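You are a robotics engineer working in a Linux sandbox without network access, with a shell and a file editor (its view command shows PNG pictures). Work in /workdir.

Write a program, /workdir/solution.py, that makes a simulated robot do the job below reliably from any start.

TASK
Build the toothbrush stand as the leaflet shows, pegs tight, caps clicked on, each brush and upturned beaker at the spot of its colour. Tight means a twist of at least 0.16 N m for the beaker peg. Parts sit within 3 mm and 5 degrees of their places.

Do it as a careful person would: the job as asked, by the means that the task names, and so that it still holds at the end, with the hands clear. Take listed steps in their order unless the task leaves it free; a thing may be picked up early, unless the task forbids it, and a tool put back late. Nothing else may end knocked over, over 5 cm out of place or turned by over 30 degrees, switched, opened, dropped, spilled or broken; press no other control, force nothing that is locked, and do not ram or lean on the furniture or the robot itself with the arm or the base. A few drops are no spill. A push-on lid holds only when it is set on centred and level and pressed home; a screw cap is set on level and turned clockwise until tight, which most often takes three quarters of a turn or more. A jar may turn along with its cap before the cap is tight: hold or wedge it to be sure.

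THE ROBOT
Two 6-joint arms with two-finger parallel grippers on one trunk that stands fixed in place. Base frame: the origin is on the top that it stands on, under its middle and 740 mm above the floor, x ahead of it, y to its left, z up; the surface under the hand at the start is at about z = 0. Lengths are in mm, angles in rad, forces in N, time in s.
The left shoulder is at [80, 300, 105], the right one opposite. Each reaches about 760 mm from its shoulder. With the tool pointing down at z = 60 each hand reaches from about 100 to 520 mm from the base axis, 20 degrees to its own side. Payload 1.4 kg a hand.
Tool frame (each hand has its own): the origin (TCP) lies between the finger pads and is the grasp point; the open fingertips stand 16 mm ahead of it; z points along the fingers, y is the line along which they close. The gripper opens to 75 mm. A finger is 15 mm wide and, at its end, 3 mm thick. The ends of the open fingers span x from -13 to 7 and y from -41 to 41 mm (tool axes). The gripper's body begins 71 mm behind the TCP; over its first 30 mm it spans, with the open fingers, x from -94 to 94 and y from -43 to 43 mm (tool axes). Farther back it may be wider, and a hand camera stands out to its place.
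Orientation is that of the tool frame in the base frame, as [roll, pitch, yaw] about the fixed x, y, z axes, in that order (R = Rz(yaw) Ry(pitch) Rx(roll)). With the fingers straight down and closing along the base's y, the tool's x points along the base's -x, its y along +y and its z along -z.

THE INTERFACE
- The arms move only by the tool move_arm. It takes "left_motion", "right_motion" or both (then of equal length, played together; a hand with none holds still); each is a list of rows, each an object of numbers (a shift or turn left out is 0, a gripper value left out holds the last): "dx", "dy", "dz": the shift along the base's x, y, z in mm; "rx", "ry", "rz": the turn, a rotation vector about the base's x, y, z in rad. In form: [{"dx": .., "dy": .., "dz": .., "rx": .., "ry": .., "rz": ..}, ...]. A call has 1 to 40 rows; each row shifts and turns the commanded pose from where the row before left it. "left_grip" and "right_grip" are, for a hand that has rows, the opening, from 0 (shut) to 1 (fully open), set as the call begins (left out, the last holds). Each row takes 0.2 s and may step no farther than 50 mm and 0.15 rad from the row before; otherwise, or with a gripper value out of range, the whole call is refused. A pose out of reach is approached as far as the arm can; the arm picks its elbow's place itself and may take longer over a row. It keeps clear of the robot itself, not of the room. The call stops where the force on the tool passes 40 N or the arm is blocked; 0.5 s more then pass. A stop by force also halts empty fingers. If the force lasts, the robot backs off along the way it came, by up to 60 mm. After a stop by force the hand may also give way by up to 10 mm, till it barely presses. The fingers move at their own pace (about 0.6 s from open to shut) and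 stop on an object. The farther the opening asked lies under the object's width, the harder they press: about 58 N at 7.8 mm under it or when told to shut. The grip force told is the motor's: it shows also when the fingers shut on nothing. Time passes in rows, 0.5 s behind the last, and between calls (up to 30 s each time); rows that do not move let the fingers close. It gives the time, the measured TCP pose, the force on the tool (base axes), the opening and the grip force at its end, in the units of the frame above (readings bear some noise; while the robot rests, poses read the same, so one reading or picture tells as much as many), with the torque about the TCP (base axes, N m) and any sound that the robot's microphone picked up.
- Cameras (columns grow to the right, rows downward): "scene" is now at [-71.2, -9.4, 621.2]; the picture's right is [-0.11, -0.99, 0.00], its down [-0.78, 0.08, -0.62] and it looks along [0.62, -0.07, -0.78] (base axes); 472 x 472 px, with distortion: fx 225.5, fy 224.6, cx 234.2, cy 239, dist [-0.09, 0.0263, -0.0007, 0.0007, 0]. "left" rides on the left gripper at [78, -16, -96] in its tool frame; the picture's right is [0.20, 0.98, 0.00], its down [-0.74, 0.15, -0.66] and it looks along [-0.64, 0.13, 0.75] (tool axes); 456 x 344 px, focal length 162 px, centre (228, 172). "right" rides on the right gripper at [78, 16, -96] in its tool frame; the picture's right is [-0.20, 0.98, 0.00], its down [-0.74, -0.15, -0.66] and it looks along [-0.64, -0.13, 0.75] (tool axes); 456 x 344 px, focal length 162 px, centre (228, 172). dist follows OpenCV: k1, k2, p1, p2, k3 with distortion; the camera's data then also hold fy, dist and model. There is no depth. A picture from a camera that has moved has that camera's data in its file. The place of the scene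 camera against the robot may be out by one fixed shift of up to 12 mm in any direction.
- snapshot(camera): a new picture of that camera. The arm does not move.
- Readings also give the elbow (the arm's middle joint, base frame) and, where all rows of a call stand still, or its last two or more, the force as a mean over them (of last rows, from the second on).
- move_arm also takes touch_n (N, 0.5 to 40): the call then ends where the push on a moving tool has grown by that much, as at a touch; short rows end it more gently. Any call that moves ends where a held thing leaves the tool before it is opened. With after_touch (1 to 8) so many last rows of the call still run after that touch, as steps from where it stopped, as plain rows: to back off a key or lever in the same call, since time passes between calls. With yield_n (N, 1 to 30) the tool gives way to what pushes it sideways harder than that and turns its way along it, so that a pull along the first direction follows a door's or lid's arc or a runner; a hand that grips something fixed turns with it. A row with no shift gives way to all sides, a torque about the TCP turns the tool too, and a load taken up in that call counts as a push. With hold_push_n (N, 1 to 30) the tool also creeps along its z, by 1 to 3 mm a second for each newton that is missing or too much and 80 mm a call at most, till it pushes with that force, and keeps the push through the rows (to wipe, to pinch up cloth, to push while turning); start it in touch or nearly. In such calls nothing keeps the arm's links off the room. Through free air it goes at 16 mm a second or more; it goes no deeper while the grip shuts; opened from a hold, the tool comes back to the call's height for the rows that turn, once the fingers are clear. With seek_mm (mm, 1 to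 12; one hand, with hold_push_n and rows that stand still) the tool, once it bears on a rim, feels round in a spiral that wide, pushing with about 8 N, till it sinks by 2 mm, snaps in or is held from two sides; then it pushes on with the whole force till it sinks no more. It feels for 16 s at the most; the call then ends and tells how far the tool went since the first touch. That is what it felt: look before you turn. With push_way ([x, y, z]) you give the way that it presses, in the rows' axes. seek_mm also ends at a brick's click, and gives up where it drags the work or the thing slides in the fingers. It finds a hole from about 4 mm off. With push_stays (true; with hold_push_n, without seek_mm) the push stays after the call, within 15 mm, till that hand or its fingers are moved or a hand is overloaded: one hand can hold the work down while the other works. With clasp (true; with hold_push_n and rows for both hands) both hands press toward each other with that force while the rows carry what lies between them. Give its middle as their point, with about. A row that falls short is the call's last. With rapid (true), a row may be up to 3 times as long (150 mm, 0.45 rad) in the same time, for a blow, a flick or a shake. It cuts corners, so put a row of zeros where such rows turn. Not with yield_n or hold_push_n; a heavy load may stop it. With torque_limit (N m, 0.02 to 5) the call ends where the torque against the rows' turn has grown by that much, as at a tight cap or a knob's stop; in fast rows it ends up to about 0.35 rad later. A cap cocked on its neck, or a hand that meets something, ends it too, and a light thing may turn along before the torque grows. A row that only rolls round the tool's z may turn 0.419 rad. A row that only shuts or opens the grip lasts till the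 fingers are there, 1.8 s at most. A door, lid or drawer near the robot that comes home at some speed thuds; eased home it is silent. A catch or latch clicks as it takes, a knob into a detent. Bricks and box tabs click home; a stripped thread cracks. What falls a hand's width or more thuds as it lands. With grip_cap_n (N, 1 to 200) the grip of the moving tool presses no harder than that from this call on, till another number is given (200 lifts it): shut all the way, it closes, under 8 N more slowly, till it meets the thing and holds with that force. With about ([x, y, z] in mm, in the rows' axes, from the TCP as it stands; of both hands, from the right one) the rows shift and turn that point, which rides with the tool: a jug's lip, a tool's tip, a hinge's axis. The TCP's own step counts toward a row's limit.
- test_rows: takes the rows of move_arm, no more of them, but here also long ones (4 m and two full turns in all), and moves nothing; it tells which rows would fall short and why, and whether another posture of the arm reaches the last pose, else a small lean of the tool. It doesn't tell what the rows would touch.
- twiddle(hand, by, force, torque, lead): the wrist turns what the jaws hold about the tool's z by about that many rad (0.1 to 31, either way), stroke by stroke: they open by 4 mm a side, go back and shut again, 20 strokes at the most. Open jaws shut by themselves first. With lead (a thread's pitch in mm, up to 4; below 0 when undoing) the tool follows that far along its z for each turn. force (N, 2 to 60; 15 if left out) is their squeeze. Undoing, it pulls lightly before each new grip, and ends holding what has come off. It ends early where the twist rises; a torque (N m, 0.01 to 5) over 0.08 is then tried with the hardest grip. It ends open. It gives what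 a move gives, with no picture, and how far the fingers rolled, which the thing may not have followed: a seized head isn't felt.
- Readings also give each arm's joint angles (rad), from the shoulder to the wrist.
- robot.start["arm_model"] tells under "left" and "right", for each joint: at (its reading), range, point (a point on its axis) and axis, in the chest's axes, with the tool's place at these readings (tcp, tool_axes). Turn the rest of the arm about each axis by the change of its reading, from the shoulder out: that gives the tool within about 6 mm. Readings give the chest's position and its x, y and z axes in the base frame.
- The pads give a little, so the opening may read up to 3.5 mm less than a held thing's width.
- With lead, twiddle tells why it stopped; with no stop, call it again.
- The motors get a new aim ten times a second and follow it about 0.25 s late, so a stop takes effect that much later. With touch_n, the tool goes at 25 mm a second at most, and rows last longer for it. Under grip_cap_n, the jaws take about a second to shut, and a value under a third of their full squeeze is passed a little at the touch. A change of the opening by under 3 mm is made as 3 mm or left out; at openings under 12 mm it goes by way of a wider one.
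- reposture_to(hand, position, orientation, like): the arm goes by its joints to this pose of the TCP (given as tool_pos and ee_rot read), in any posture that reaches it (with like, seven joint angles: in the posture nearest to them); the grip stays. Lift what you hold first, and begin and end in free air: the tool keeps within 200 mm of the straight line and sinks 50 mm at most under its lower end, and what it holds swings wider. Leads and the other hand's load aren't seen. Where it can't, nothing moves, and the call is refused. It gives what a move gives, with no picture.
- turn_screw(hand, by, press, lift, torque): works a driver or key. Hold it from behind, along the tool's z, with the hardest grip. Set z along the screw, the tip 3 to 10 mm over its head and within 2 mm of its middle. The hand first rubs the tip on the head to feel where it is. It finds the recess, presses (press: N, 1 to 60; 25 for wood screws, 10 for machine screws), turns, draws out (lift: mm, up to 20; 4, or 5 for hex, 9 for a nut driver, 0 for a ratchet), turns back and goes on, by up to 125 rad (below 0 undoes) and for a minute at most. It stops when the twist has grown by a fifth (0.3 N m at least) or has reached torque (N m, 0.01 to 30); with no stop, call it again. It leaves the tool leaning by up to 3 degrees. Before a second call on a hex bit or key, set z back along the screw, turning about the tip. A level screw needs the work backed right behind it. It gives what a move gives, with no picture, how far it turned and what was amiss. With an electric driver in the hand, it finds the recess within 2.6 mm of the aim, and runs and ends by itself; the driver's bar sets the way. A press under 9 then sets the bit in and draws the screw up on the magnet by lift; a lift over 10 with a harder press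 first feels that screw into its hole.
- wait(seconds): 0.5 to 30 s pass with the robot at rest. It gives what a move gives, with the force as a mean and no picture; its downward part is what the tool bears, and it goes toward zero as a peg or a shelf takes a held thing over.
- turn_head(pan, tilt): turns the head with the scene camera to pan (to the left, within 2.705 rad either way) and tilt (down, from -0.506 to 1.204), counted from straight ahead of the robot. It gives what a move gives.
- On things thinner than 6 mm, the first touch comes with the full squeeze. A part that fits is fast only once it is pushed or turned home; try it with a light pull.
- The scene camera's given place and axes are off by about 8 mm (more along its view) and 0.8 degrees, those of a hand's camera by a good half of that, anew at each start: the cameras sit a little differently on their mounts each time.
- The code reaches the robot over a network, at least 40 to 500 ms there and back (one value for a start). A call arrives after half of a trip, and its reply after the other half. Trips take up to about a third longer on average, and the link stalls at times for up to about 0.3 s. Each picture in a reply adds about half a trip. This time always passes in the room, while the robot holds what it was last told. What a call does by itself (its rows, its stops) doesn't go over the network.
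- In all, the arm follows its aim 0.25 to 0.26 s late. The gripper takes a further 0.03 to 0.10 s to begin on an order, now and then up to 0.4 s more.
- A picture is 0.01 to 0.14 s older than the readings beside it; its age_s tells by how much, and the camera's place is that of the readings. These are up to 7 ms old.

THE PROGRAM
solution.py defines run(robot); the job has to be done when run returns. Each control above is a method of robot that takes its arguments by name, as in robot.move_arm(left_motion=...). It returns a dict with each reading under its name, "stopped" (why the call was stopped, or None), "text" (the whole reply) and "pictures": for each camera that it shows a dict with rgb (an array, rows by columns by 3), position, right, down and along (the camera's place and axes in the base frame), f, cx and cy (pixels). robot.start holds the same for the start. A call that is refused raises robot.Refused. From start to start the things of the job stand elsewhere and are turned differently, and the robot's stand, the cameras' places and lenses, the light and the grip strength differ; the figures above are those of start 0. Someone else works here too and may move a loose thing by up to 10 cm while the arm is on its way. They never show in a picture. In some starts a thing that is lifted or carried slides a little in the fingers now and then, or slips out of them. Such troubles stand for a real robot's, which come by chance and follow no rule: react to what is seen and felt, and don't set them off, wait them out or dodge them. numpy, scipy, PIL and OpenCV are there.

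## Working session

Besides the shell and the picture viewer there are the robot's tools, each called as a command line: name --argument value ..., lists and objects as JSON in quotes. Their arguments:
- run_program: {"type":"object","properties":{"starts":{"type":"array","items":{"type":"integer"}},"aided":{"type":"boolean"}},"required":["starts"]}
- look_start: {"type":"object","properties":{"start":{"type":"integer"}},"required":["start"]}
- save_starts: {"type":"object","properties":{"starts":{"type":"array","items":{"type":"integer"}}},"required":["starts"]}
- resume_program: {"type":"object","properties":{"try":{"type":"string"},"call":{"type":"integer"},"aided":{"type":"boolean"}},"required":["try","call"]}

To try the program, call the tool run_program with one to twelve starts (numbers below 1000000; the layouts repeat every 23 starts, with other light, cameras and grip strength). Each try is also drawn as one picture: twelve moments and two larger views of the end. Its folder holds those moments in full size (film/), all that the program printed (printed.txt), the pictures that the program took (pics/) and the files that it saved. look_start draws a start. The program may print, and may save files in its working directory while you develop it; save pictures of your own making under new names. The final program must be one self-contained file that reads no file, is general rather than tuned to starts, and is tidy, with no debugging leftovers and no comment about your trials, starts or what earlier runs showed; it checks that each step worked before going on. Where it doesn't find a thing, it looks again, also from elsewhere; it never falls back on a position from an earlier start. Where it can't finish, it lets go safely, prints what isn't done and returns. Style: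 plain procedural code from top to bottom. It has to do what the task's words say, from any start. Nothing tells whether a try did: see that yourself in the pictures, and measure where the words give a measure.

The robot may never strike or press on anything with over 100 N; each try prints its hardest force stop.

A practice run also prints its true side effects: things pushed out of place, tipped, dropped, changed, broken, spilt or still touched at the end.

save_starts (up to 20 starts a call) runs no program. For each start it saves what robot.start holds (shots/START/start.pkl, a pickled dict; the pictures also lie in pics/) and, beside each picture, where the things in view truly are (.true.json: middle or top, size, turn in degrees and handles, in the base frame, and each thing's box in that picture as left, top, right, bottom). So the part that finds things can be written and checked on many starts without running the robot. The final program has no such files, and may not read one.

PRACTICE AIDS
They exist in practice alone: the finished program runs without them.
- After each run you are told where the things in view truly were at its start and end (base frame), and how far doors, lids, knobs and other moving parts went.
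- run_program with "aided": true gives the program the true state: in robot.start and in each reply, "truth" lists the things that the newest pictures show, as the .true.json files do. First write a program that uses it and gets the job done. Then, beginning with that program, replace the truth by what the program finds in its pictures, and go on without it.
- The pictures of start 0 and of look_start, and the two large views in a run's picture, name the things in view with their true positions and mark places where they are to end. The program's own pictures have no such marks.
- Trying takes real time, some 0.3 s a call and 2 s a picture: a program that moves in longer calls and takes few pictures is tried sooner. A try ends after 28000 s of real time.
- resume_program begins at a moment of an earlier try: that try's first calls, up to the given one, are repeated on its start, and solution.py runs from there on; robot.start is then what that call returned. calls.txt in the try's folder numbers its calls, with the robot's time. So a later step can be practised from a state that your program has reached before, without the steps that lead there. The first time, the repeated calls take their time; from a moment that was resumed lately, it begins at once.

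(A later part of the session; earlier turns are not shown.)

View /workdir/v/st.png

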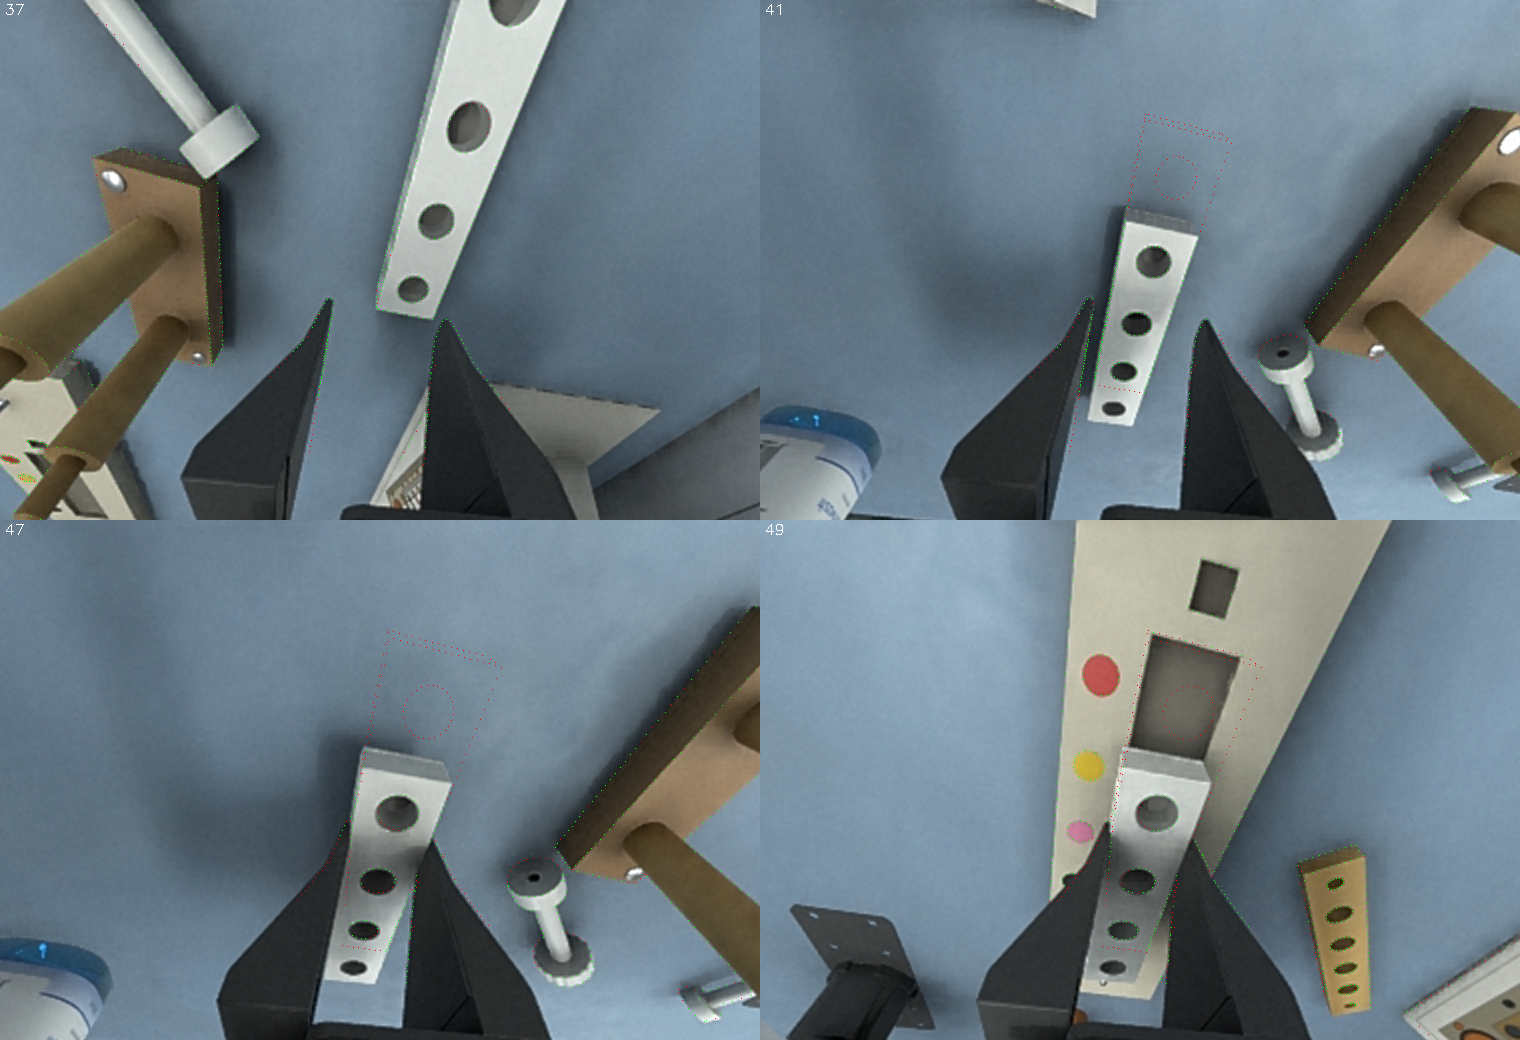

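```bash
cd /workdir; awk '/^move post/{p=1} p' runs/018_start1/log.txt | cut -c1-150 | sed -n 1,100p
```

```text
move post wood left tilt 0 cost 5.6 [255. -24.   8.] t=143
#70  look left foot8/2 leaf10/0 hold8/1 post8/0 post10/0 brid7/0 dish10/0 cap9/0
#72  look left foot9/1 leaf!3/1 hold9/1 post10/1 post9/0 dish10/0 cap10/0
    reach [ 0.5 -0.7  0.7]
    gap 17.7 52.2
#76  look left foot9/1 leaf!3/1 hold9/1 post9/0 post9/1 dish10/0 cap9/0
    held [ 1.132 -0.079  0.363  0.004 -0.004 -0.001] 17.7
#78  look left foot10/1 leaf10/0 hold!5/0 post9/0 brid9/0
    held [ 1.151 -0.11   0.416  0.006 -0.001  0.   ] 17.7
#80  look left foot10/2 leaf10/0 hold!5/0 post8/1 brid9/1
    held [ 1.19  -0.116  0.501  0.005  0.004  0.   ] 17.7
    peck [ 0.8 -1.8 12.4 -4.9  3.1 -0.8] [ 3. -6.  9.] t=169
    rub [ 0.9 -2.  12.5 -3.5 -1.9 -0.5] [ 1. -2.  5.] t=171
    peck [ 1.7 -0.1 12.4 -3.5 -2.7  3.8] [ 3. -6.  8.] t=176
    rub [ 2.1 -0.9 12.5 -1.1 -7.7 -0.1] [ 2. -2.  4.] t=178
#87moved holder [377. 164.  10.] [377. 171.  10.]
  look left foot10/0 leaf8/0 hold6/2 post8/1 brid9/0
    held [ 1.109 -0.123  0.547  0.006  0.002  0.   ] 17.7
    peck [-0.8  0.1 11.6 -3.7 -1.1 -0.6] [ 1. -5.  7.] t=183
    rub [-0.2 -0.5  7.7 -4.8 -1.3  6.1] [-0.  1. -0.] t=186
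    home [-0.  -0.9  0.3 -5.1  3.7  7.6] [-2.  3. -0.] t=188
#94  look left foot9/1 leaf10/0 post9/0 brid8/0 dish10/0
placed post wood 0.6 0.005 [-0.2  0.1  0.6] q 0.94 t=194
== checkpoint 94 t=194 cpu=11
#95  look scene foot9/0 leaf9/1 rack9/0 hold6/0 post!0/0 post6/0 brus8/0 brus8/0 brus8/0 brus8/1 brid9/0 dish9/0 beak10/0 beak10/0 cap10/0 cap10/0
move post wood left tilt 30 cost 6.0 [ 254. -196.    8.] t=194
#97    shifted holder [ 7.52 -0.08 -0.3   0.01 -0.01 -0.01]
moved post [375. 136.  61.] [377. 192.  61.]
  look left foot9/1 hold7/1 post10/1 post9/0 brid8/0 dish8/0
Setback: the post lies elsewhere than thought
== checkpoint 98 t=203 cpu=12
#99  look scene foot9/0 leaf9/1 rack9/0 hold9/1 post8/0 brus8/0 brus7/0 brus9/0 brus8/1 brid8/0 dish9/0 beak10/0 beak10/0 peg8/0 peg9/0 cap10/0 cap10/
move post wood left tilt 30 cost 6.0 [ 254. -196.    8.] t=203
#101  look left foot9/1 hold9/1 post10/1 post10/0 dish8/0 cap10/1
#103  look left foot9/2 hold9/1 post9/1 post10/0 brid6/0 dish9/1 cap10/0
    reach [-1.1  1.1 -0.4]
    gap 18.0 52.6
#107  look left foot10/0 hold8/1 post9/1 post10/0 brid7/1 dish10/1
    held [-0.641 -0.165 -1.015 -0.002 -0.009  0.002] 18.0
#109    shifted foot [ 0.69 -2.72 -0.24  0.01  0.    0.  ]
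  look left foot9/0 leaf10/0 rack9/0 post9/2 brus10/0 brus10/0 brus8/0 brid9/1 dish8/2 beak9/1 beak9/2
    held [-0.902 -0.2   -0.824 -0.001 -0.022  0.004] 18.0
#111  look left foot9/1 leaf8/0 rack10/0 post9/0 brus10/0 brus10/0 brid9/1 dish8/2 beak9/0 beak9/1
    held [-0.85  -0.231 -0.893 -0.001 -0.026  0.004] 18.0
    peck [-0.2 -2.4 13.4 -2.9  2.1 -7.2] [ 1. -7.  8.] t=230
    rub [-0.5 -2.3 13.5 -0.5 -5.5 -8.6] [ 0. -3.  3.] t=232
    peck [ 0.7  0.2 13.5  0.8 -2.8 -3.5] [ 1. -5.  6.] t=237
    rub [ 1.4 -1.8 13.2  0.6 -2.6 -7.8] [ 0. -3.  5.] t=239
#118  look left foot9/1 leaf9/0 rack10/0 post9/0 brus10/0 brus10/0 brid9/0 dish8/1 beak9/0 beak9/0
    held [-0.819 -0.235 -0.93  -0.001 -0.026  0.004] 18.0
    peck [-0.9 -0.1  2.  -4.5 13.4 -3.7] [ 1. -5.  2.] t=245
    home [-0.6 -1.4  0.7 -0.8  7.7 -3.3] [-0.  0.  2.] t=247
#124  look left foot8/1 leaf10/1 rack10/0 post9/0 brid9/0 dish9/1 beak10/0
placed post wood 0.8 0.009 [-0.4  0.4  0.6] q 0.97 t=254
== checkpoint 124 t=254 cpu=14
#125  look scene foot9/1 leaf10/1 rack9/0 post8/1 brus8/0 brus8/0 brus8/0 brus8/0 dish9/0 beak10/0 beak10/0 peg8/0 peg8/0
move bridge wood right tilt 0 cost 6.7 [ 254. -111.  101.] t=254
#128  look right foot9/2 leaf10/0 rack8/0 brid9/1 beak10/2
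#130  look right foot9/1 leaf10/0 brid9/2 beak10/0
    reach [ 0.3 -0.8  1.5]
    gap 33.0 51.6
#134  look right foot10/2 leaf10/0 rack9/1 brid8/1 beak10/0
    held [ 0.26   0.433  1.214  0.006  0.003 -0.004] 33.0
#136  look right foot9/2 leaf10/1 brid9/1
    held [ 0.079  0.53   1.097  0.007  0.006 -0.004] 33.0
#138  look right foot9/1 leaf10/1 brid8/2
    held [ 0.018  0.566  0.969  0.004  0.009 -0.003] 33.0
    peck [-3.7 -0.7 18.1 -3.  19.3  5.3] [ 0. -0.  4.] t=291
    rub [-3.6 -1.1 16.6 -3.7 18.   5.2] [1. 0. 2.] t=293
#141    shifted bridge [-0.54  0.29  0.41  0.02  0.04 -0.  ]
  look right foot10/0 leaf10/1 brid8/1
    held [-0.23   0.536  0.584 -0.015  0.054  0.001] 33.0
    peck [-2.5 -0.2 18.5 -4.3 18.   1.4] [ 0. -1.  4.] t=300
    rub [-3.9 -0.6 16.3 -1.7 20.6  1.4] [0. 1. 1.] t=302
#146    shifted bridge [-0.45 -0.13  0.24 -0.01  0.05 -0.  ]
  look right foot9/0 leaf10/1 brid8/0
    held [-0.695  0.619  0.389 -0.002  0.104  0.003] 33.0
#149    shifted bridge [-0.09 -0.09 -0.01 -0.01  0.02  0.  ]
  look right foot9/1 leaf10/1 brid9/0
    held [-0.872  0.726  0.415  0.011  0.119  0.002] 33.0
    peck [ 2.2 -0.9 21.4 -5.4  7.6  1.8] [2. 1. 8.] t=310
    rub [ -2.2  -1.2  21.8 -14.5   3.    0.3] [-1.  1.  6.] t=313
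    peck [ 3.3 -1.  21.6 -2.1  2.7  0.8] [2. 0. 8.] t=317
    rub [  0.4  -1.2  21.6 -12.8  -2.3   0.2] [-0. -1.  4.] t=320
#156  look right foot9/0 leaf10/0 brid8/1
    held [-0.937  0.733  0.434  0.011  0.125  0.001] 33.0
    peck [  3.2  -2.9  19.   -9.5 -12.9   5.1] [ 2. -1.  4.] t=325
    rub [  2.   -1.6  17.4  -4.  -12.3   2.6] [1. 1. 2.] t=327
#159    shifted bridge [ 0.75 -0.1  -0.21 -0.01 -0.04 -0.  ]
  look right foot10/1 leaf10/1 brid8/0
    held [-0.989  0.839  0.671  0.025  0.089  0.002] 33.0
    peck [ -2.3   0.7  21.8 -10.7   6.7   0.7] [ 3.  2. 10.] t=334
    rub [ -2.5  -1.3  21.8 -13.2   3.4   2.5] [1. 1. 7.] t=337
#165  look right foot10/0 leaf10/1 brid8/1
    held [-0.818  0.761  0.602  0.016  0.091  0.002] 33.0
    peck [-0.2 -0.8 21.6 -9.1  6.3 -0.2] [2. 0. 6.] t=342
    rub [ -1.2  -1.6  21.6 -10.3   6.3  -3.9] [2. 3. 8.] t=344
    peck [ 0.5 -0.1 21.6 -5.4  5.3  2.5] [2. 1. 6.] t=349
    rub [-1.2 -1.5 21.7 -7.3  5.2  1.2] [1. 2. 8.] t=351
#172  look right foot10/1 leaf10/0 brid8/1
```

```bash
cd /workdir; cat > dev/pecks.py <<'E'
import sys,re,numpy as np,glob
kind=sys.argv[1]
for f in sorted(glob.glob('/workdir/runs/%s/log.txt'%sys.argv[2])):
    on=False;out=[]
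    for l in open(f):
        if l.startswith('move'): on=l.split()[1]==kind
        if not on: continue
        m=re.match(r'    (peck|rub|home|click|lower|tip|entry \S+ \S+) \[([^\]]*)\] \[([^\]]*)\]',l)
        if m:
            v=np.array(m[2].split(),float)
            if kind=='bridge':
                if m[1]=='peck': out.append('(%.1f %.1f %.0f|%.1f %.0f)'%(v[0],v[1]-.086*v[5],v[2]+.086*v[4],v[1]+.086*v[5],v[2]-.086*v[4]))
                else: out.append('%s%.0f'%(m[1][0],v[2]))
            else: out.append('%s(%.1f %.1f %.1f F%s)'%(m[1][0],*v[:3],m[3].split()[2]))
        elif l.startswith(('move','placed','Setb','clicked')): out.append('\n  '+l.strip()[:60]+'\n   ')
        elif l.startswith('      #'): out.append(l.strip()[:100])
    print(f.split('/')[-2],' '.join(out))
E
python dev/pecks.py bridge '018*'; python dev/pecks.py cap '018*'
```

```text
018_start0 
018_start1 
  move bridge wood right tilt 0 cost 6.7 [ 254. -111.  101.] t
    (-3.7 -1.2 20|-0.2 16) r17 (-2.5 -0.3 20|-0.1 17) r16 (2.2 -1.1 22|-0.7 21) r22 (3.3 -1.1 22|-0.9 21) r22 (3.2 -3.3 18|-2.5 20) r17 (-2.3 0.6 22|0.8 21) r22 (-0.2 -0.8 22|-0.8 21) r22 (0.5 -0.3 22|0.1 21) r22 (-1.0 -1.9 22|-0.3 21) r22 (-1.9 2.1 22|2.9 22) r21 (-0.0 -0.3 21|0.5 21) r22 (1.6 1.9 22|1.9 22) r22 (-0.9 -0.1 22|-0.1 21) r22 (-0.1 3.8 22|4.2 22) r22 (0.0 0.7 22|1.3 22) r22 (-1.7 -0.3 22|0.1 21) r22 (-1.0 0.5 22|0.7 21) r22 (2.4 -1.2 22|-0.6 21) r22 (-2.1 -0.8 22|-0.6 20) r21 (0.2 1.3 22|1.7 22) r21 
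  Setback: the bridge does not go in
    (1.0 0.0 22|0.4 21) r22 (-3.3 -0.7 21|-0.5 18) r19 (1.8 -0.6 22|-0.2 21) r22 (1.4 -0.6 22|0.0 22) r22 (0.6 0.0 22|0.2 22) r22 (0.1 -0.2 22|-0.2 21) r22 (-1.9 -0.3 22|-0.1 21) r21 (1.7 1.1 22|1.5 22) r22 (1.7 0.9 22|1.7 21) r22 (-0.1 -0.5 20|-0.1 21) r18 (-3.3 1.7 22|1.3 21) r21 (0.5 -1.0 21|-0.6 22) r22 (0.4 -1.4 22|-1.0 22) r21 (1.7 -1.4 22|-1.0 22) r22 (-2.0 -1.3 20|-0.3 20) r19 (-0.4 0.0 22|0.4 22) r21 (-1.7 -0.4 22|0.2 20) r20 (1.2 -2.4 21|-1.6 22) r21 (-2.6 -0.4 21|-0.8 21) r21 (0.6 0.2 21|0.6 21) r22 
  Setback: the bridge does not go in
   
018_start3 
  move bridge wood right tilt 0 cost 6.7 [253. -60. 101.] t=17
    (-0.7 -1.2 14|-1.0 15) h-0 
  placed bridge wood 0.6 0.001 [ 0.   0.3 -0.5] q 0.96 t=214
   
018_start5 
  move bridge wood left tilt 7 cost 6.6 [256. -61. 101.] t=235
    (0.8 1.1 15|0.3 15) (1.7 -0.2 16|-0.8 17) r16 (-1.8 0.7 6|1.1 20) r14 (-1.2 0.7 8|1.1 22) r16 (0.1 -1.3 9|-1.9 22) r14 (0.2 -0.1 11|-0.5 25) r14 (-0.4 -0.4 13|-0.2 12) h-1 
  placed bridge wood 1.1 0.011 [ 0.   1.  -0.4] q 0.94 t=331
   
018_start0 
018_start1 
018_start3 
  move cap dark left tilt 7 cost 7.3 [254.  26. 113.] t=214
    p(0.2 0.4 4.5 F2.) c(0.7 -0.2 -1.3 F3.) c(0.8 -0.3 -1.8 F11.) c(0.5 1.2 -2.2 F16.) #141 move_arm None ['heard: snap'] c(1.1 0.6 -3.6 F22.) c(-0.5 1.3 -8.4 F28.) 
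  clicked False -2.5
    
  placed cap dark 3.2 0.002 [ 1.1 -0.6 -3. ] q 1.00 t=255
    
  move cap dark right tilt 0 cost 7.2 [ 252. -146.  113.] t=25
    p(-0.5 0.2 1.1 F2.) c(0.9 0.6 -1.5 F3.) c(1.5 0.4 -2.0 F10.) #167 move_arm None ['heard: snap'] c(1.6 0.4 -3.4 F17.) c(2.6 -0.1 -3.8 F22.) c(1.8 -1.3 -7.8 F27.) 
  clicked False -2.4
    
  placed cap dark 2.3 0.024 [ 1.  -0.1 -2.1] q 1.00 t=301
   
018_start5 
  move cap dark left tilt 0 cost 7.2 [257.  25. 113.] t=331
    p(-0.2 -1.4 4.4 F2.) c(-0.1 0.8 -1.1 F3.) c(-1.2 -1.2 -2.1 F11.) c(-0.9 -0.9 -3.2 F16.) #188 move_arm None ['heard: snap'] c(-1.4 0.2 -4.7 F20.) c(-2.1 0.5 -6.8 F26.) 
  clicked False -2.1
    
  placed cap dark 2.3 0.011 [ 0.8 -0.  -2.2] q 1.00 t=374
    
  move cap dark right tilt 15 cost 7.5 [ 256. -147.  112.] t=3
    p(0.4 -0.6 2.3 F2.) c(-0.2 -1.5 0.1 F9.) c(0.3 -1.2 -0.1 F13.) #212 move_arm None ['heard: snap'] c(-1.0 -1.3 -1.2 F18.) c(-2.4 0.9 -5.5 F24.) c(-2.3 1.9 -5.9 F28.) 
  clicked False -0.8
    
  placed cap dark 2.3 0.015 [ 1.1  0.2 -2. ] q 1.00 t=424
   
```

```bash
cd /workdir; python dev/pecks.py post '018*[35]'; python dev/pecks.py beaker '018*'; python dev/pecks.py dish '018*[135]'; ls runs/018_start1/st_01[3-7]*
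```

```text
018_start3 
  move post wood left tilt 0 cost 5.7 [254.  26.   8.] t=99
    p(-1.6 -1.6 12.2 F9.) r(-1.5 -1.8 12.4 F3.) p(-0.0 0.1 8.3 F2.) h(-0.0 -1.3 -0.4 F1.) 
  placed post wood 0.5 0.007 [ 0.4 -0.2 -0.4] q 0.96 t=141
    
  move post wood left tilt 22 cost 5.9 [ 252. -146.    7.] t=1
    p(-0.5 -1.7 13.1 F9.) r(0.5 -0.6 13.2 F4.) p(0.0 0.2 7.3 F1.) h(-0.4 0.2 0.5 F3.) 
  placed post wood 0.3 0.005 [ 0.  -0.1 -0.3] q 1.00 t=177
   
018_start5 
  move post wood left tilt 0 cost 5.7 [257.  25.   7.] t=122
    p(-0.6 -0.4 6.4 F2.) h(-0.9 -0.3 -0.8 F2.) 
  placed post wood 0.7 0.006 [ 0.  -0.1 -0.7] q 0.93 t=156
    
  move post wood left tilt 15 cost 5.8 [ 256. -147.    7.] t=1
    p(-0.3 0.2 7.2 F3.) h(0.9 -0.2 -0.6 F5.) 
  Setback: out of the left arm's reach
    
  move post wood right tilt 0 cost 5.6 [ 256. -147.    7.] t=1
    p(-1.0 0.5 13.3 F8.) r(-1.4 0.7 13.2 F7.) p(1.4 -0.6 10.0 F2.) r(1.1 -0.2 8.7 F0.) h(1.4 -0.3 0.8 F1.) 
  placed post wood 1.1 0.003 [-0.4 -0.5  0.9] q 0.98 t=235
   
018_start0 
018_start1 
018_start3 
  move beaker green right tilt 22 cost 6.4 [255.  85.  32.] t=
    p(-0.2 0.1 75.2 F4.) l(-0.4 -0.4 1.5 F3.) 
  placed beaker green 1.3 0.033 [-0.6  0.6  1. ] q 0.94 t=821
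    
  move beaker orange left tilt 45 cost 7.4 [ 251. -206.   31.]
    p(-0.8 -1.4 71.7 F2.) l(1.3 1.4 2.0 F2.) l(-0.6 0.5 2.2 F2.) 
  placed beaker orange 2.6 0.011 [ 1.1 -1.2  2.1] q 0.91 t=864
    
  Setback: the beaker does not sit right
    
  move beaker orange right tilt 22 cost 7.2 [ 251. -205.   31.
    p(-0.0 -0.7 78.7 F3.) l(-0.0 -1.3 2.3 F7.) 
  placed beaker orange 3.0 0.030 [-0.3  2.9  0.4] q 0.97 t=903
    
  Setback: the beaker does not sit right
    
  move beaker orange right tilt -30 cost 7.6 [ 251. -205.   31
    p(0.7 -0.4 78.2 F3.) l(0.2 0.4 -1.6 F2.) 
  placed beaker orange 5.5 0.045 [-1.7  2.6 -4.5] q 0.88 t=938
    
  Setback: the beaker does not sit right
   
018_start5 
  move beaker green right tilt 22 cost 6.4 [257.  84.  31.] t=
    
  Setback: the beaker lies elsewhere than thought
   
018_start1 
  move dish white left tilt 7 cost 7.6 [ 255. -110.   15.] t=7
    e(4.8 -4.4 7.4 F4.) t(1.7 -5.1 6.2 F5.) t(-3.1 -3.0 5.9 F2.) t(-2.6 1.3 4.7 F-2.) t(-1.4 -1.2 2.9 F5.) p(-1.4 -1.2 2.9 F5.) r(-1.9 0.1 3.3 F6.) e(5.2 -4.9 7.1 F2.) t(-0.5 -7.4 6.1 F4.) t(-0.7 -4.4 4.8 F-0.) t(-0.1 1.4 1.7 F-2.) t(-0.3 0.7 -0.3 F5.) p(-0.3 0.7 -0.3 F5.) h(0.2 -1.1 -0.0 F3.) 
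  placed dish white 0.5 0.010 [ 0.2 -0.5 -0.1] q 0.91 t=143
   
018_start3 
  move dish white right tilt -15 cost 7.3 [253. -60.  15.] t=5
    e(-5.5 3.9 8.7 F3.) t(0.4 1.4 8.2 F0.) t(1.1 1.6 5.2 F4.) t(0.1 -0.1 3.4 F1.) t(1.2 0.3 0.6 F5.) p(1.2 0.3 0.6 F5.) h(-0.4 0.7 0.6 F3.) 
  placed dish white 0.6 0.024 [0.2 0.5 0.2] q 0.97 t=99
   
018_start5 
  move dish white left tilt -7 cost 7.2 [256. -61.  14.] t=61
    e(-4.0 -4.3 9.9 F2.) t(0.4 -3.3 6.3 F2.) t(1.0 -3.1 5.7 F1.) t(-0.6 0.9 2.9 F3.) t(-1.1 1.4 0.7 F2.) p(-1.1 1.4 0.7 F2.) h(0.3 0.1 1.3 F-1.) 
  placed dish white 0.8 0.005 [-0.1 -0.4  0.7] q 0.96 t=122
   
runs/018_start1/st_0130.pkl
runs/018_start1/st_0134.pkl
runs/018_start1/st_0136.pkl
runs/018_start1/st_0138.pkl
runs/018_start1/st_0141.pkl
runs/018_start1/st_0146.pkl
runs/018_start1/st_0149.pkl
runs/018_start1/st_0156.pkl
runs/018_start1/st_0159.pkl
runs/018_start1/st_0165.pkl
runs/018_start1/st_0172.pkl
runs/018_start1/st_0179.pkl
```

```bash
cd /workdir/dev; python st.py 018_start1 136 138 141 172 cols=2 crop=130,0,350,170 sc=3 | cut -c1-150
```

```text
  look right foot9/2 leaf10/1 brid9/1
  look right foot9/1 leaf10/1 brid8/2
    shifted bridge [-0.54  0.29  0.41  0.02  0.04 -0.  ]
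  look right foot10/0 leaf10/1 brid8/1
  look right foot10/1 leaf10/0 brid8/1
```

View /workdir/v/st.png

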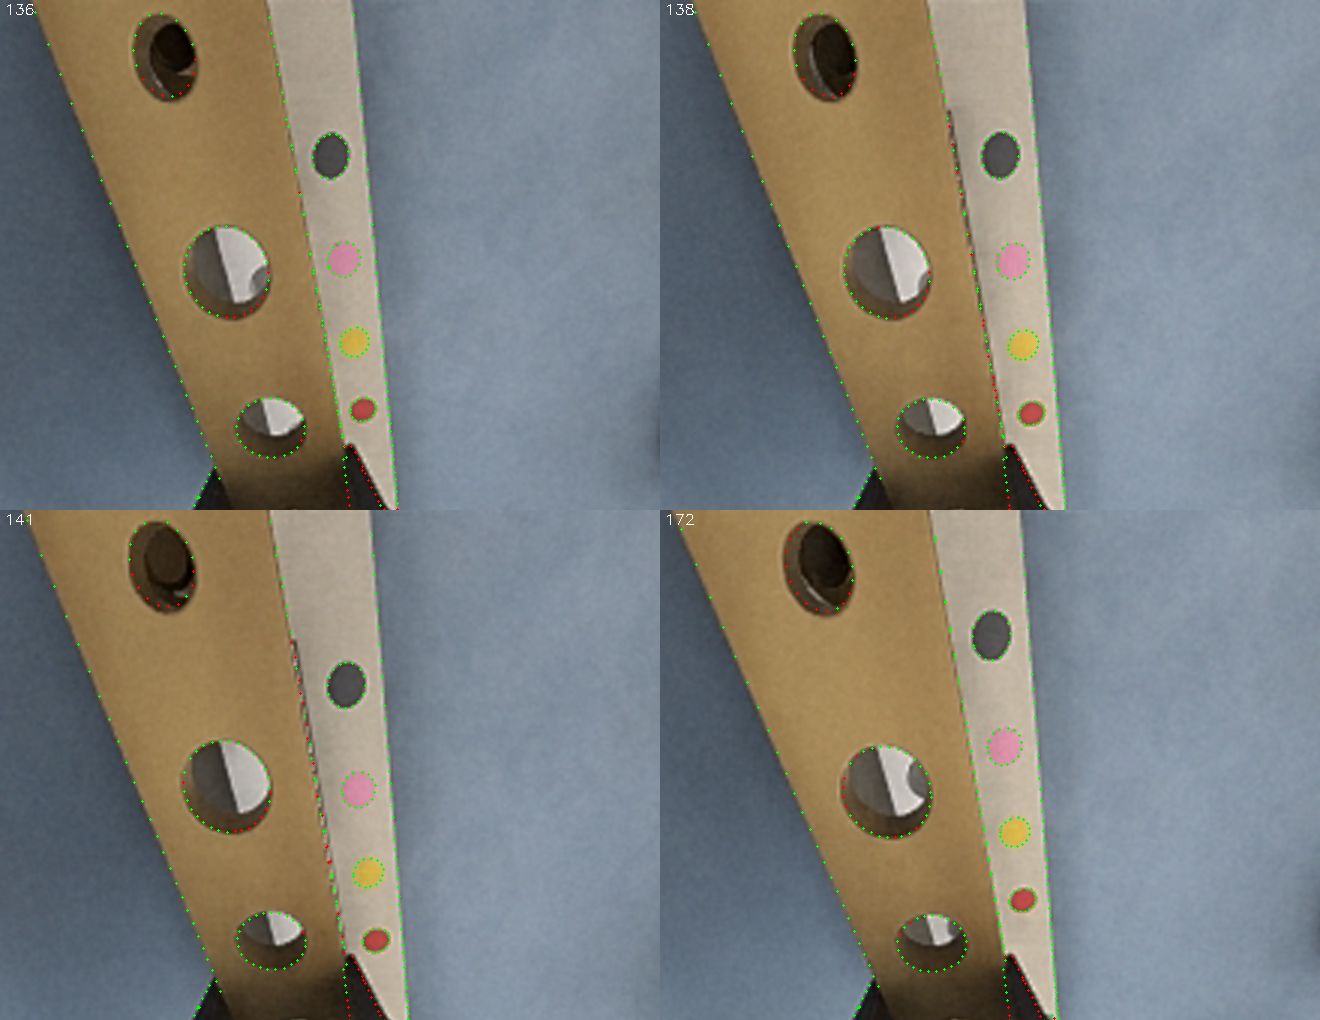

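```bash
cd /workdir/dev; cat > an16.py <<'E'
from st import *
ims=[]
for run,ns in (('018_start1',(136,138,141,149,156,165,172,179)),('018_start3',None),('018_start5',None)):
    L=open('/workdir/runs/%s/log.txt'%run).read().split('move bridge')[1].split('placed')[0]
    import re
    ns=ns or [int(x) for x in re.findall(r'^#(\d+)',L,re.M)][3:-1][:6]
    for n in ns:
        v,first=restore('/workdir/runs/%s/st_%04d.pkl'%(run,n));S.study(v,first)
        a=v.arm;foot=S.named('foot')[0];P=S.expected(foot,v)[0];B=S.expected(a.held,v)[0]
        sc=8;im=cv2.resize(np.clip((v.rgb/255)**0.6*300,0,255).astype(np.uint8),None,fx=sc,fy=sc,interpolation=cv2.INTER_CUBIC)
        t=np.arange(24)*np.pi/12;ring=np.c_[np.cos(t),np.sin(t),0*t]
        c=min([S.pixels_of(v,S.carry(B,[x,0,12])) for x in(-86,86)],key=lambda p:p[1])
        for x in(-86,86):
            for uv in S.pixels_of(v,S.carry(P,ring*3.5+[x,0,121.8])): cv2.circle(im,tuple(map(int,(uv+.5)*sc)),1,(0,255,255),-1)
            for uv in S.pixels_of(v,S.carry(B,ring*4.65+[x,0,12])): cv2.circle(im,tuple(map(int,(uv+.5)*sc)),1,(0,255,0),-1)
        im=np.pad(im,((200,200),(200,200),(0,0)));x,y=((c+.5)*sc).astype(int)+200
        im=im[y-150:y+150,x-125:x+125].copy()
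        m=S.untwist(S.inv(P@S.shift(z=100.8))@B)
        cv2.putText(im,'%s %d %.1f %.1f %.0f'%(run[-1],n,*m[:3]),(4,14),0,.5,(255,255,255));ims.append(im)
ims+=[ims[0]*0]*(-len(ims)%6)
cv2.imwrite('/workdir/v/st.png',np.vstack([np.hstack(ims[i:i+6]) for i in range(0,len(ims),6)])[...,::-1])
E
python an16.py > /dev/null
```

```text
(no output)
```

View /workdir/v/st.png

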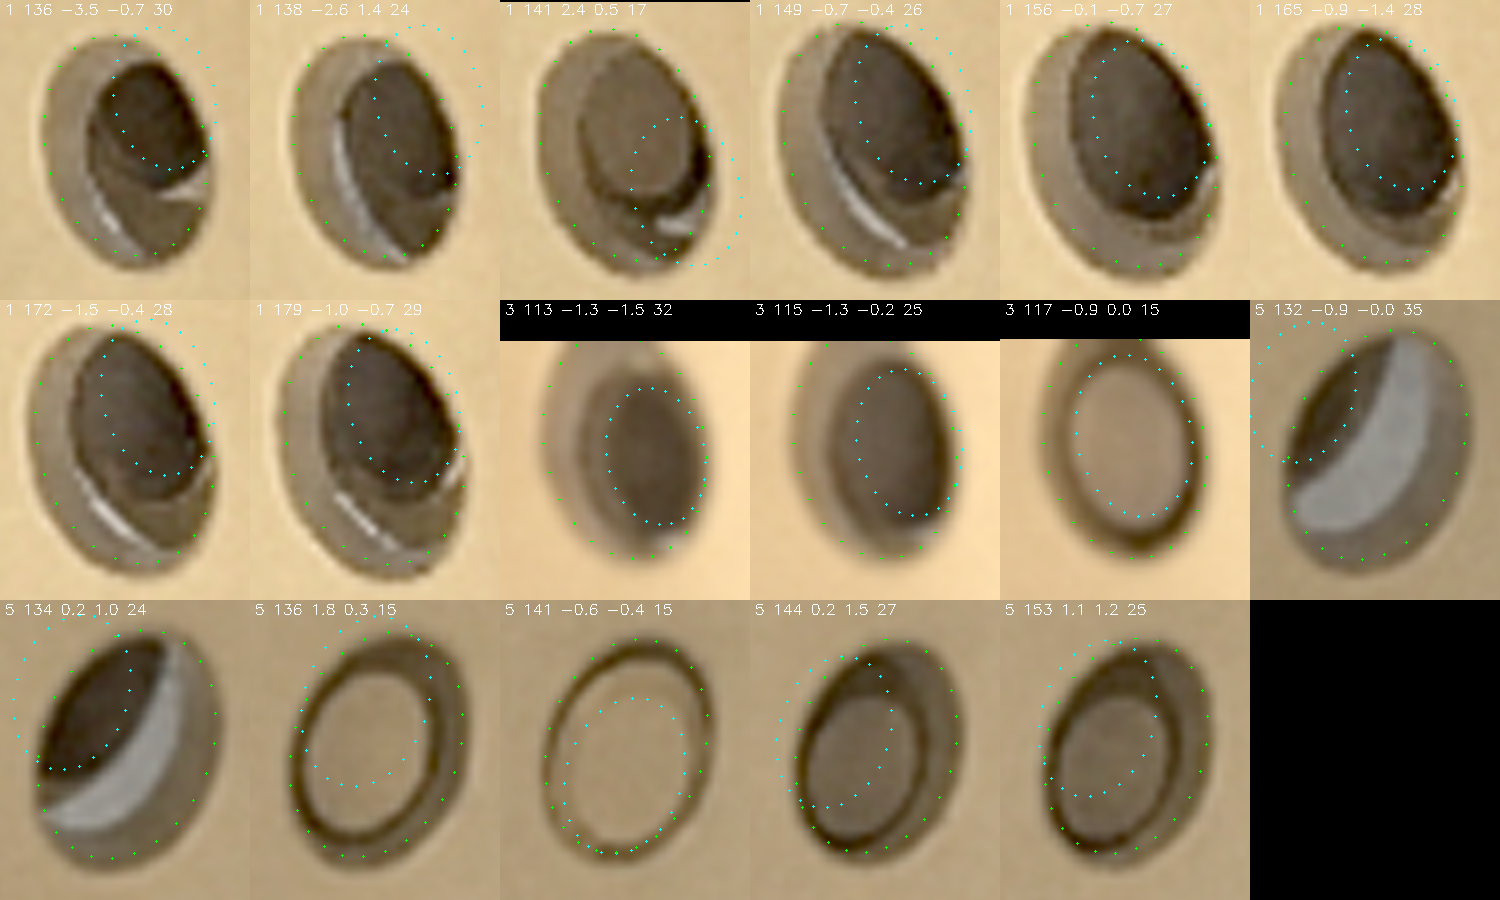

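```bash
cd /workdir; wc -l src/*.py dev/*.py; cat src/b_parts.py
```

```text
   117 src/a_geometry.py
   121 src/b_parts.py
   116 src/c_arm.py
   121 src/d_filter.py
   223 src/e_vision.py
   131 src/f_find.py
    99 src/g_plan.py
   162 src/h_move.py
   238 src/i_survey.py
   108 src/j_grasp.py
   401 src/k_steps.py
    31 src/y_setup.py
    13 src/z_run.py
    27 dev/an1.py
    12 dev/an10.py
    24 dev/an11.py
    14 dev/an12.py
    16 dev/an13.py
    18 dev/an14.py
    13 dev/an15.py
    21 dev/an16.py
    19 dev/an2.py
    65 dev/an3.py
    65 dev/an3g.py
    38 dev/an4.py
    47 dev/an5.py
    23 dev/an6.py
    39 dev/an7.py
     9 dev/an8.py
    14 dev/an9.py
    10 dev/build.py
    93 dev/dims.py
    39 dev/e1.py
    44 dev/e2.py
     3 dev/ed.py
    39 dev/fake.py
   132 dev/fakebot.py
    32 dev/fitkin.py
    20 dev/h.py
    67 dev/lib0.py
    12 dev/mont.py
    17 dev/pecks.py
    21 dev/plot.py
    25 dev/st.py
    18 dev/t1.py
    13 dev/t10.py
    21 dev/t11.py
    30 dev/t12.py
    11 dev/t13.py
    36 dev/t2.py
    19 dev/t3.py
    15 dev/t4.py
    10 dev/t5.py
    20 dev/t6.py
    12 dev/t7.py
    23 dev/t8.py
    15 dev/t9.py
     8 dev/t_colors.py
   121 dev/tail.py
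    71 dev/vis0.py
     4 dev/x1.py
    37 dev/x2.py
    45 dev/x3.py
    72 dev/x4.py
    21 dev/x5.py
    32 dev/x6.py
    25 dev/x7.py
    20 dev/x8.py
  3598 total


# ---------------------------------------------------------------- the parts

# Ranges of red-over-blue, greenness and lightness, as logarithms taken against the table.
PAINTS = {
    "table": [(-0.06, 0.05), (-0.02, 0.02), (-0.8, 0.6)],
    "cream": [(0.37, 0.55), (0.0, 0.06), (-0.8, 0.9)],
    "white": [(0.24, 0.35), (-0.01, 0.03), (-0.3, 0.9)],
    "paper": [(0.33, 0.45), (-0.01, 0.03), (-0.3, 0.9)],
    "dark": [(-0.1, 0.45), (-0.1, 0.1), (-4.0, -0.62)],
    "wood": [(0.68, 1.05), (0.02, 0.15), (-1.5, 0.5)],
    "green": [(0.05, 0.3), (0.27, 0.5), (-1.2, 0.5)],
    "orange": [(1.08, 2.0), (0.0, 0.18), (-1.2, 0.7)],
    "yellow": [(1.0, 2.5), (0.27, 0.85), (-1.2, 0.7)],
    "pink": [(0.35, 0.7), (-0.45, -0.22), (-0.6, 0.7)],
    "red": [(0.95, 2.0), (-0.7, -0.28), (-1.4, 0.3)],
}
MODEL_ERROR = np.array([0.15, 0.15, 0.15, 0.0015, 0.0015, 0.0015])
TIGHT, THREAD, PATIENCE = 0.16, 8 * PI, 14
FOOT_TOP, SOCKET_X, STUD_X, BRUSH_X = 20.5, 86.0, 145.3, (-54, -18, 18, 54)

SPOTS = np.array([(x, -31.8, FOOT_TOP) for x in BRUSH_X] + [(x, -36.3, FOOT_TOP) for x in (-STUD_X, STUD_X)])
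SPOT_PAINTS = ["red", "yellow", "pink", "dark", "green", "orange"]

FOOT = [box(0, 0, 0.5, FOOT_TOP, 359.7, 89.6), patch(0, 0, FOOT_TOP, 141.4, 33.25)] \
    + [disc(x, -31.8, FOOT_TOP, 13.6) for x in BRUSH_X] \
    + [solid for side in (-1, 1) for solid in (
        patch(side * SOCKET_X, 0, FOOT_TOP, 12.7, 12.7), disc(side * STUD_X, -36.3, FOOT_TOP, 12.8),
        cone(side * STUD_X, 0, FOOT_TOP, 31, 6, 6, "blind"))]
LEAFLET = [loft(*[[(x, -96, 0), (x, 57, 265), (x, -93, 0)] for x in (-210, 210)], "smooth"),
           loft(*[[(x, -90, 0), (x, 50, 250), (x, 96, 0)] for x in (-150, 150)], "blind")]
HOLDER = [box(0, 0, 0.5, 20, 109.7, 39.9)]
RACK = [box(0, 0, 0.5, 50, 168.2, 39.7)]
DISH = [box(0, 0, 0.5, 18.2, 140, 32)] + [disc(x, 0, 18.2, 15.3) for x in BRUSH_X]
POST = [box(0, 0, 0, 13, 12, 12), cone(0, 0, 13, 93.3, 18.7, 18.7), cone(0, 0, 93.3, 114.3, 8.85, 8.85)]
BRIDGE = [box(0, 0, 0.5, 12, 203.7, 33.65)] + [disc(x, 0, 12, 16.55) for x in BRUSH_X] \
    + [disc(x, 0, 12, 9.3) for x in (-SOCKET_X, SOCKET_X)]
CAP = [cone(0, 0, 0.5, 16.5, 20.6, 20.9)]
PEG = [cone(0, 0, 0, 12.2, 27.85, 27.85), cone(0, 0, 12.2, 82.5, 11.6, 11.6), cone(0, 0, 82.5, 94.9, 34.8, 34.8)]
BEAKER = [cone(0, 0, 0.3, 86.2, 55.5, 45.8)]
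BRUSH = [cone(0, 0, 0, 96, 11.2, 11.2, "smooth"), faint(cone(0, 0, 96, 119, 11.2, 11.2, "smooth")),
         cone(0, 0, 119, 154.5, 11.2, 4, "smooth"), faint(box(0, 0, 154.5, 185, 11.5, 3, "smooth")),
         box(0, -7, 157, 183, 11, 10, "blind"), faint(box(0, -6.3, 96.5, 118.5, 6, 0.04, "mark"))]


def lying(lower_radius, upper_radius, span, start=0.0):
    """A round thing on its side, resting on two rims that are span apart; the lower one is at height start on it."""
    return shift(z=lower_radius * np.cos(np.arctan2(upper_radius - lower_radius, span))) \
        @ turn(Y, PI / 2 - np.arctan2(upper_radius - lower_radius, span)) @ shift(z=-start)


def upside_down(height):
    return shift(z=height) @ turn(X, PI)


def surface_points(solids, spacing):
    """Points along all edges of the solids, thinned out to about the given spacing."""
    points = []
    for solid in solids:
        for start, end in solid.corners[solid.edges[:, :2]] if solid.role != "mark" else []:
            points += list(np.linspace(start, end, 2 + int(norm(end - start) / spacing)))
    kept = [points[0]]
    for point in points:
        if norm(kept - point, axis=1).min() > 0.6 * spacing:
            kept.append(point)
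    return np.array(kept)


def kind(solids, symmetry, rests=(), spacing=9.0, coarse=1, holds=(), turns=24, squeeze=200, spare=7.0):
    """A kind of thing. It looks the same in symmetry many turns about its z, and starts in the first of its rests.

    Each hold is (x, z, width, reach): a point of the thing that comes between the pads, reach mm ahead of the TCP.
    """
    return Bag(solids=solids, symmetry=symmetry, rests=list(rests) or [shift()], coarse=coarse, holds=holds, turns=turns,
               squeeze=squeeze, spare=spare, grasps=None,
               points=surface_points(solids[:1] if coarse > 1 else solids, spacing))


KINDS = {
    "foot": kind(FOOT, 1, spacing=25),
    "leaflet": kind(LEAFLET, 1, spacing=40, coarse=15),
    "rack": kind(RACK, 2),
    "holder": kind(HOLDER, 2),
    "dish": kind(DISH, 2, holds=[(x, 13, 32, 10) for x in (0, -36, 36)], turns=2),
    "post": kind(POST, 4, [lying(9.5, 9.5, 80)], holds=[(0, 75, 19, 4)]),
    "bridge": kind(BRIDGE, 2, holds=[(x, 8, 34, 10) for x in (0, -36, 36)], turns=2),
    "cap": kind(CAP, 24, holds=[(0, 10, 21, 9)]),
    "peg": kind(PEG, 24, [lying(14, 18, 82.5), shift()], holds=[(0, 88.7, 35.5, reach) for reach in (4, -3)]),
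    "beaker": kind(BEAKER, 24, holds=[(0, 66, 49, 4)], squeeze=14),
    "brush": kind(BRUSH, 1, [lying(6, 6, 100)], holds=[(0, 112, 11.5, 6)], spare=5),
}
INVENTORY = [("foot", "cream"), ("leaflet", "paper"), ("rack", "wood"), ("holder", "wood"), ("post", "wood"),
             ("post", "wood"), ("brush", "red"), ("brush", "yellow"), ("brush", "pink"), ("brush", "dark"),
             ("bridge", "wood"), ("dish", "white"), ("beaker", "green"), ("beaker", "orange"), ("peg", "white"),
             ("peg", "white"), ("cap", "dark"), ("cap", "dark")]
FIXTURES = {"post": ("holder", (-28, 28), 7.0), "brush": ("rack", (-60, -20, 20, 60), 4.0)}


def joint(rims=(), ends=((0, 0, 0),), tilts=(-0.3, 0.6), care=0.5, play=(0.3, 0.003, 0.03), drop=0.0):
    """How a thing goes into its place.

    Its ends pass rims at these heights over the place, with the hand tilted to it by no more than tilts. Let go,
    it sinks by drop and rests with some play: sideways, in tilt and in yaw.
    """
    return Bag(rims=rims, lift=max([24] + [rim + 14 for rim in rims]), ends=np.array(ends, float), tilts=tilts, care=care,
               play=play, drop=drop)


JOINTS = {
    "table": joint(tilts=(-PI, PI), care=0, play=(1, 0.01, 0.02)),
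    "holder": joint([13], tilts=(-PI, PI), care=0),
    "rack": joint([46], tilts=(-0.3, 1.35), care=0, play=(1, 0.02, 0.1)),
    "dish": joint([6], [(-70, 0, 0), (70, 0, 0)], play=(0.5, 0.003, 0.005)),
    "post": joint([13], tilts=(-0.55, 0.95)),
    "bridge": joint([21], [(-SOCKET_X, 0, 0), (SOCKET_X, 0, 0)], play=(0.5, 0.003, 0.004)),
    "cap": joint([9], play=(0.5, 0.01, 0)),
    "peg": joint([10.5], tilts=(0, 0)),
    "beaker": joint([84], tilts=(-0.6, 1.1), play=(2, 0.015, 0)),
    "brush": joint([86, 5.7], tilts=(-0.3, 1.35), play=(2, 0.03, 0.1), drop=8),
}
```

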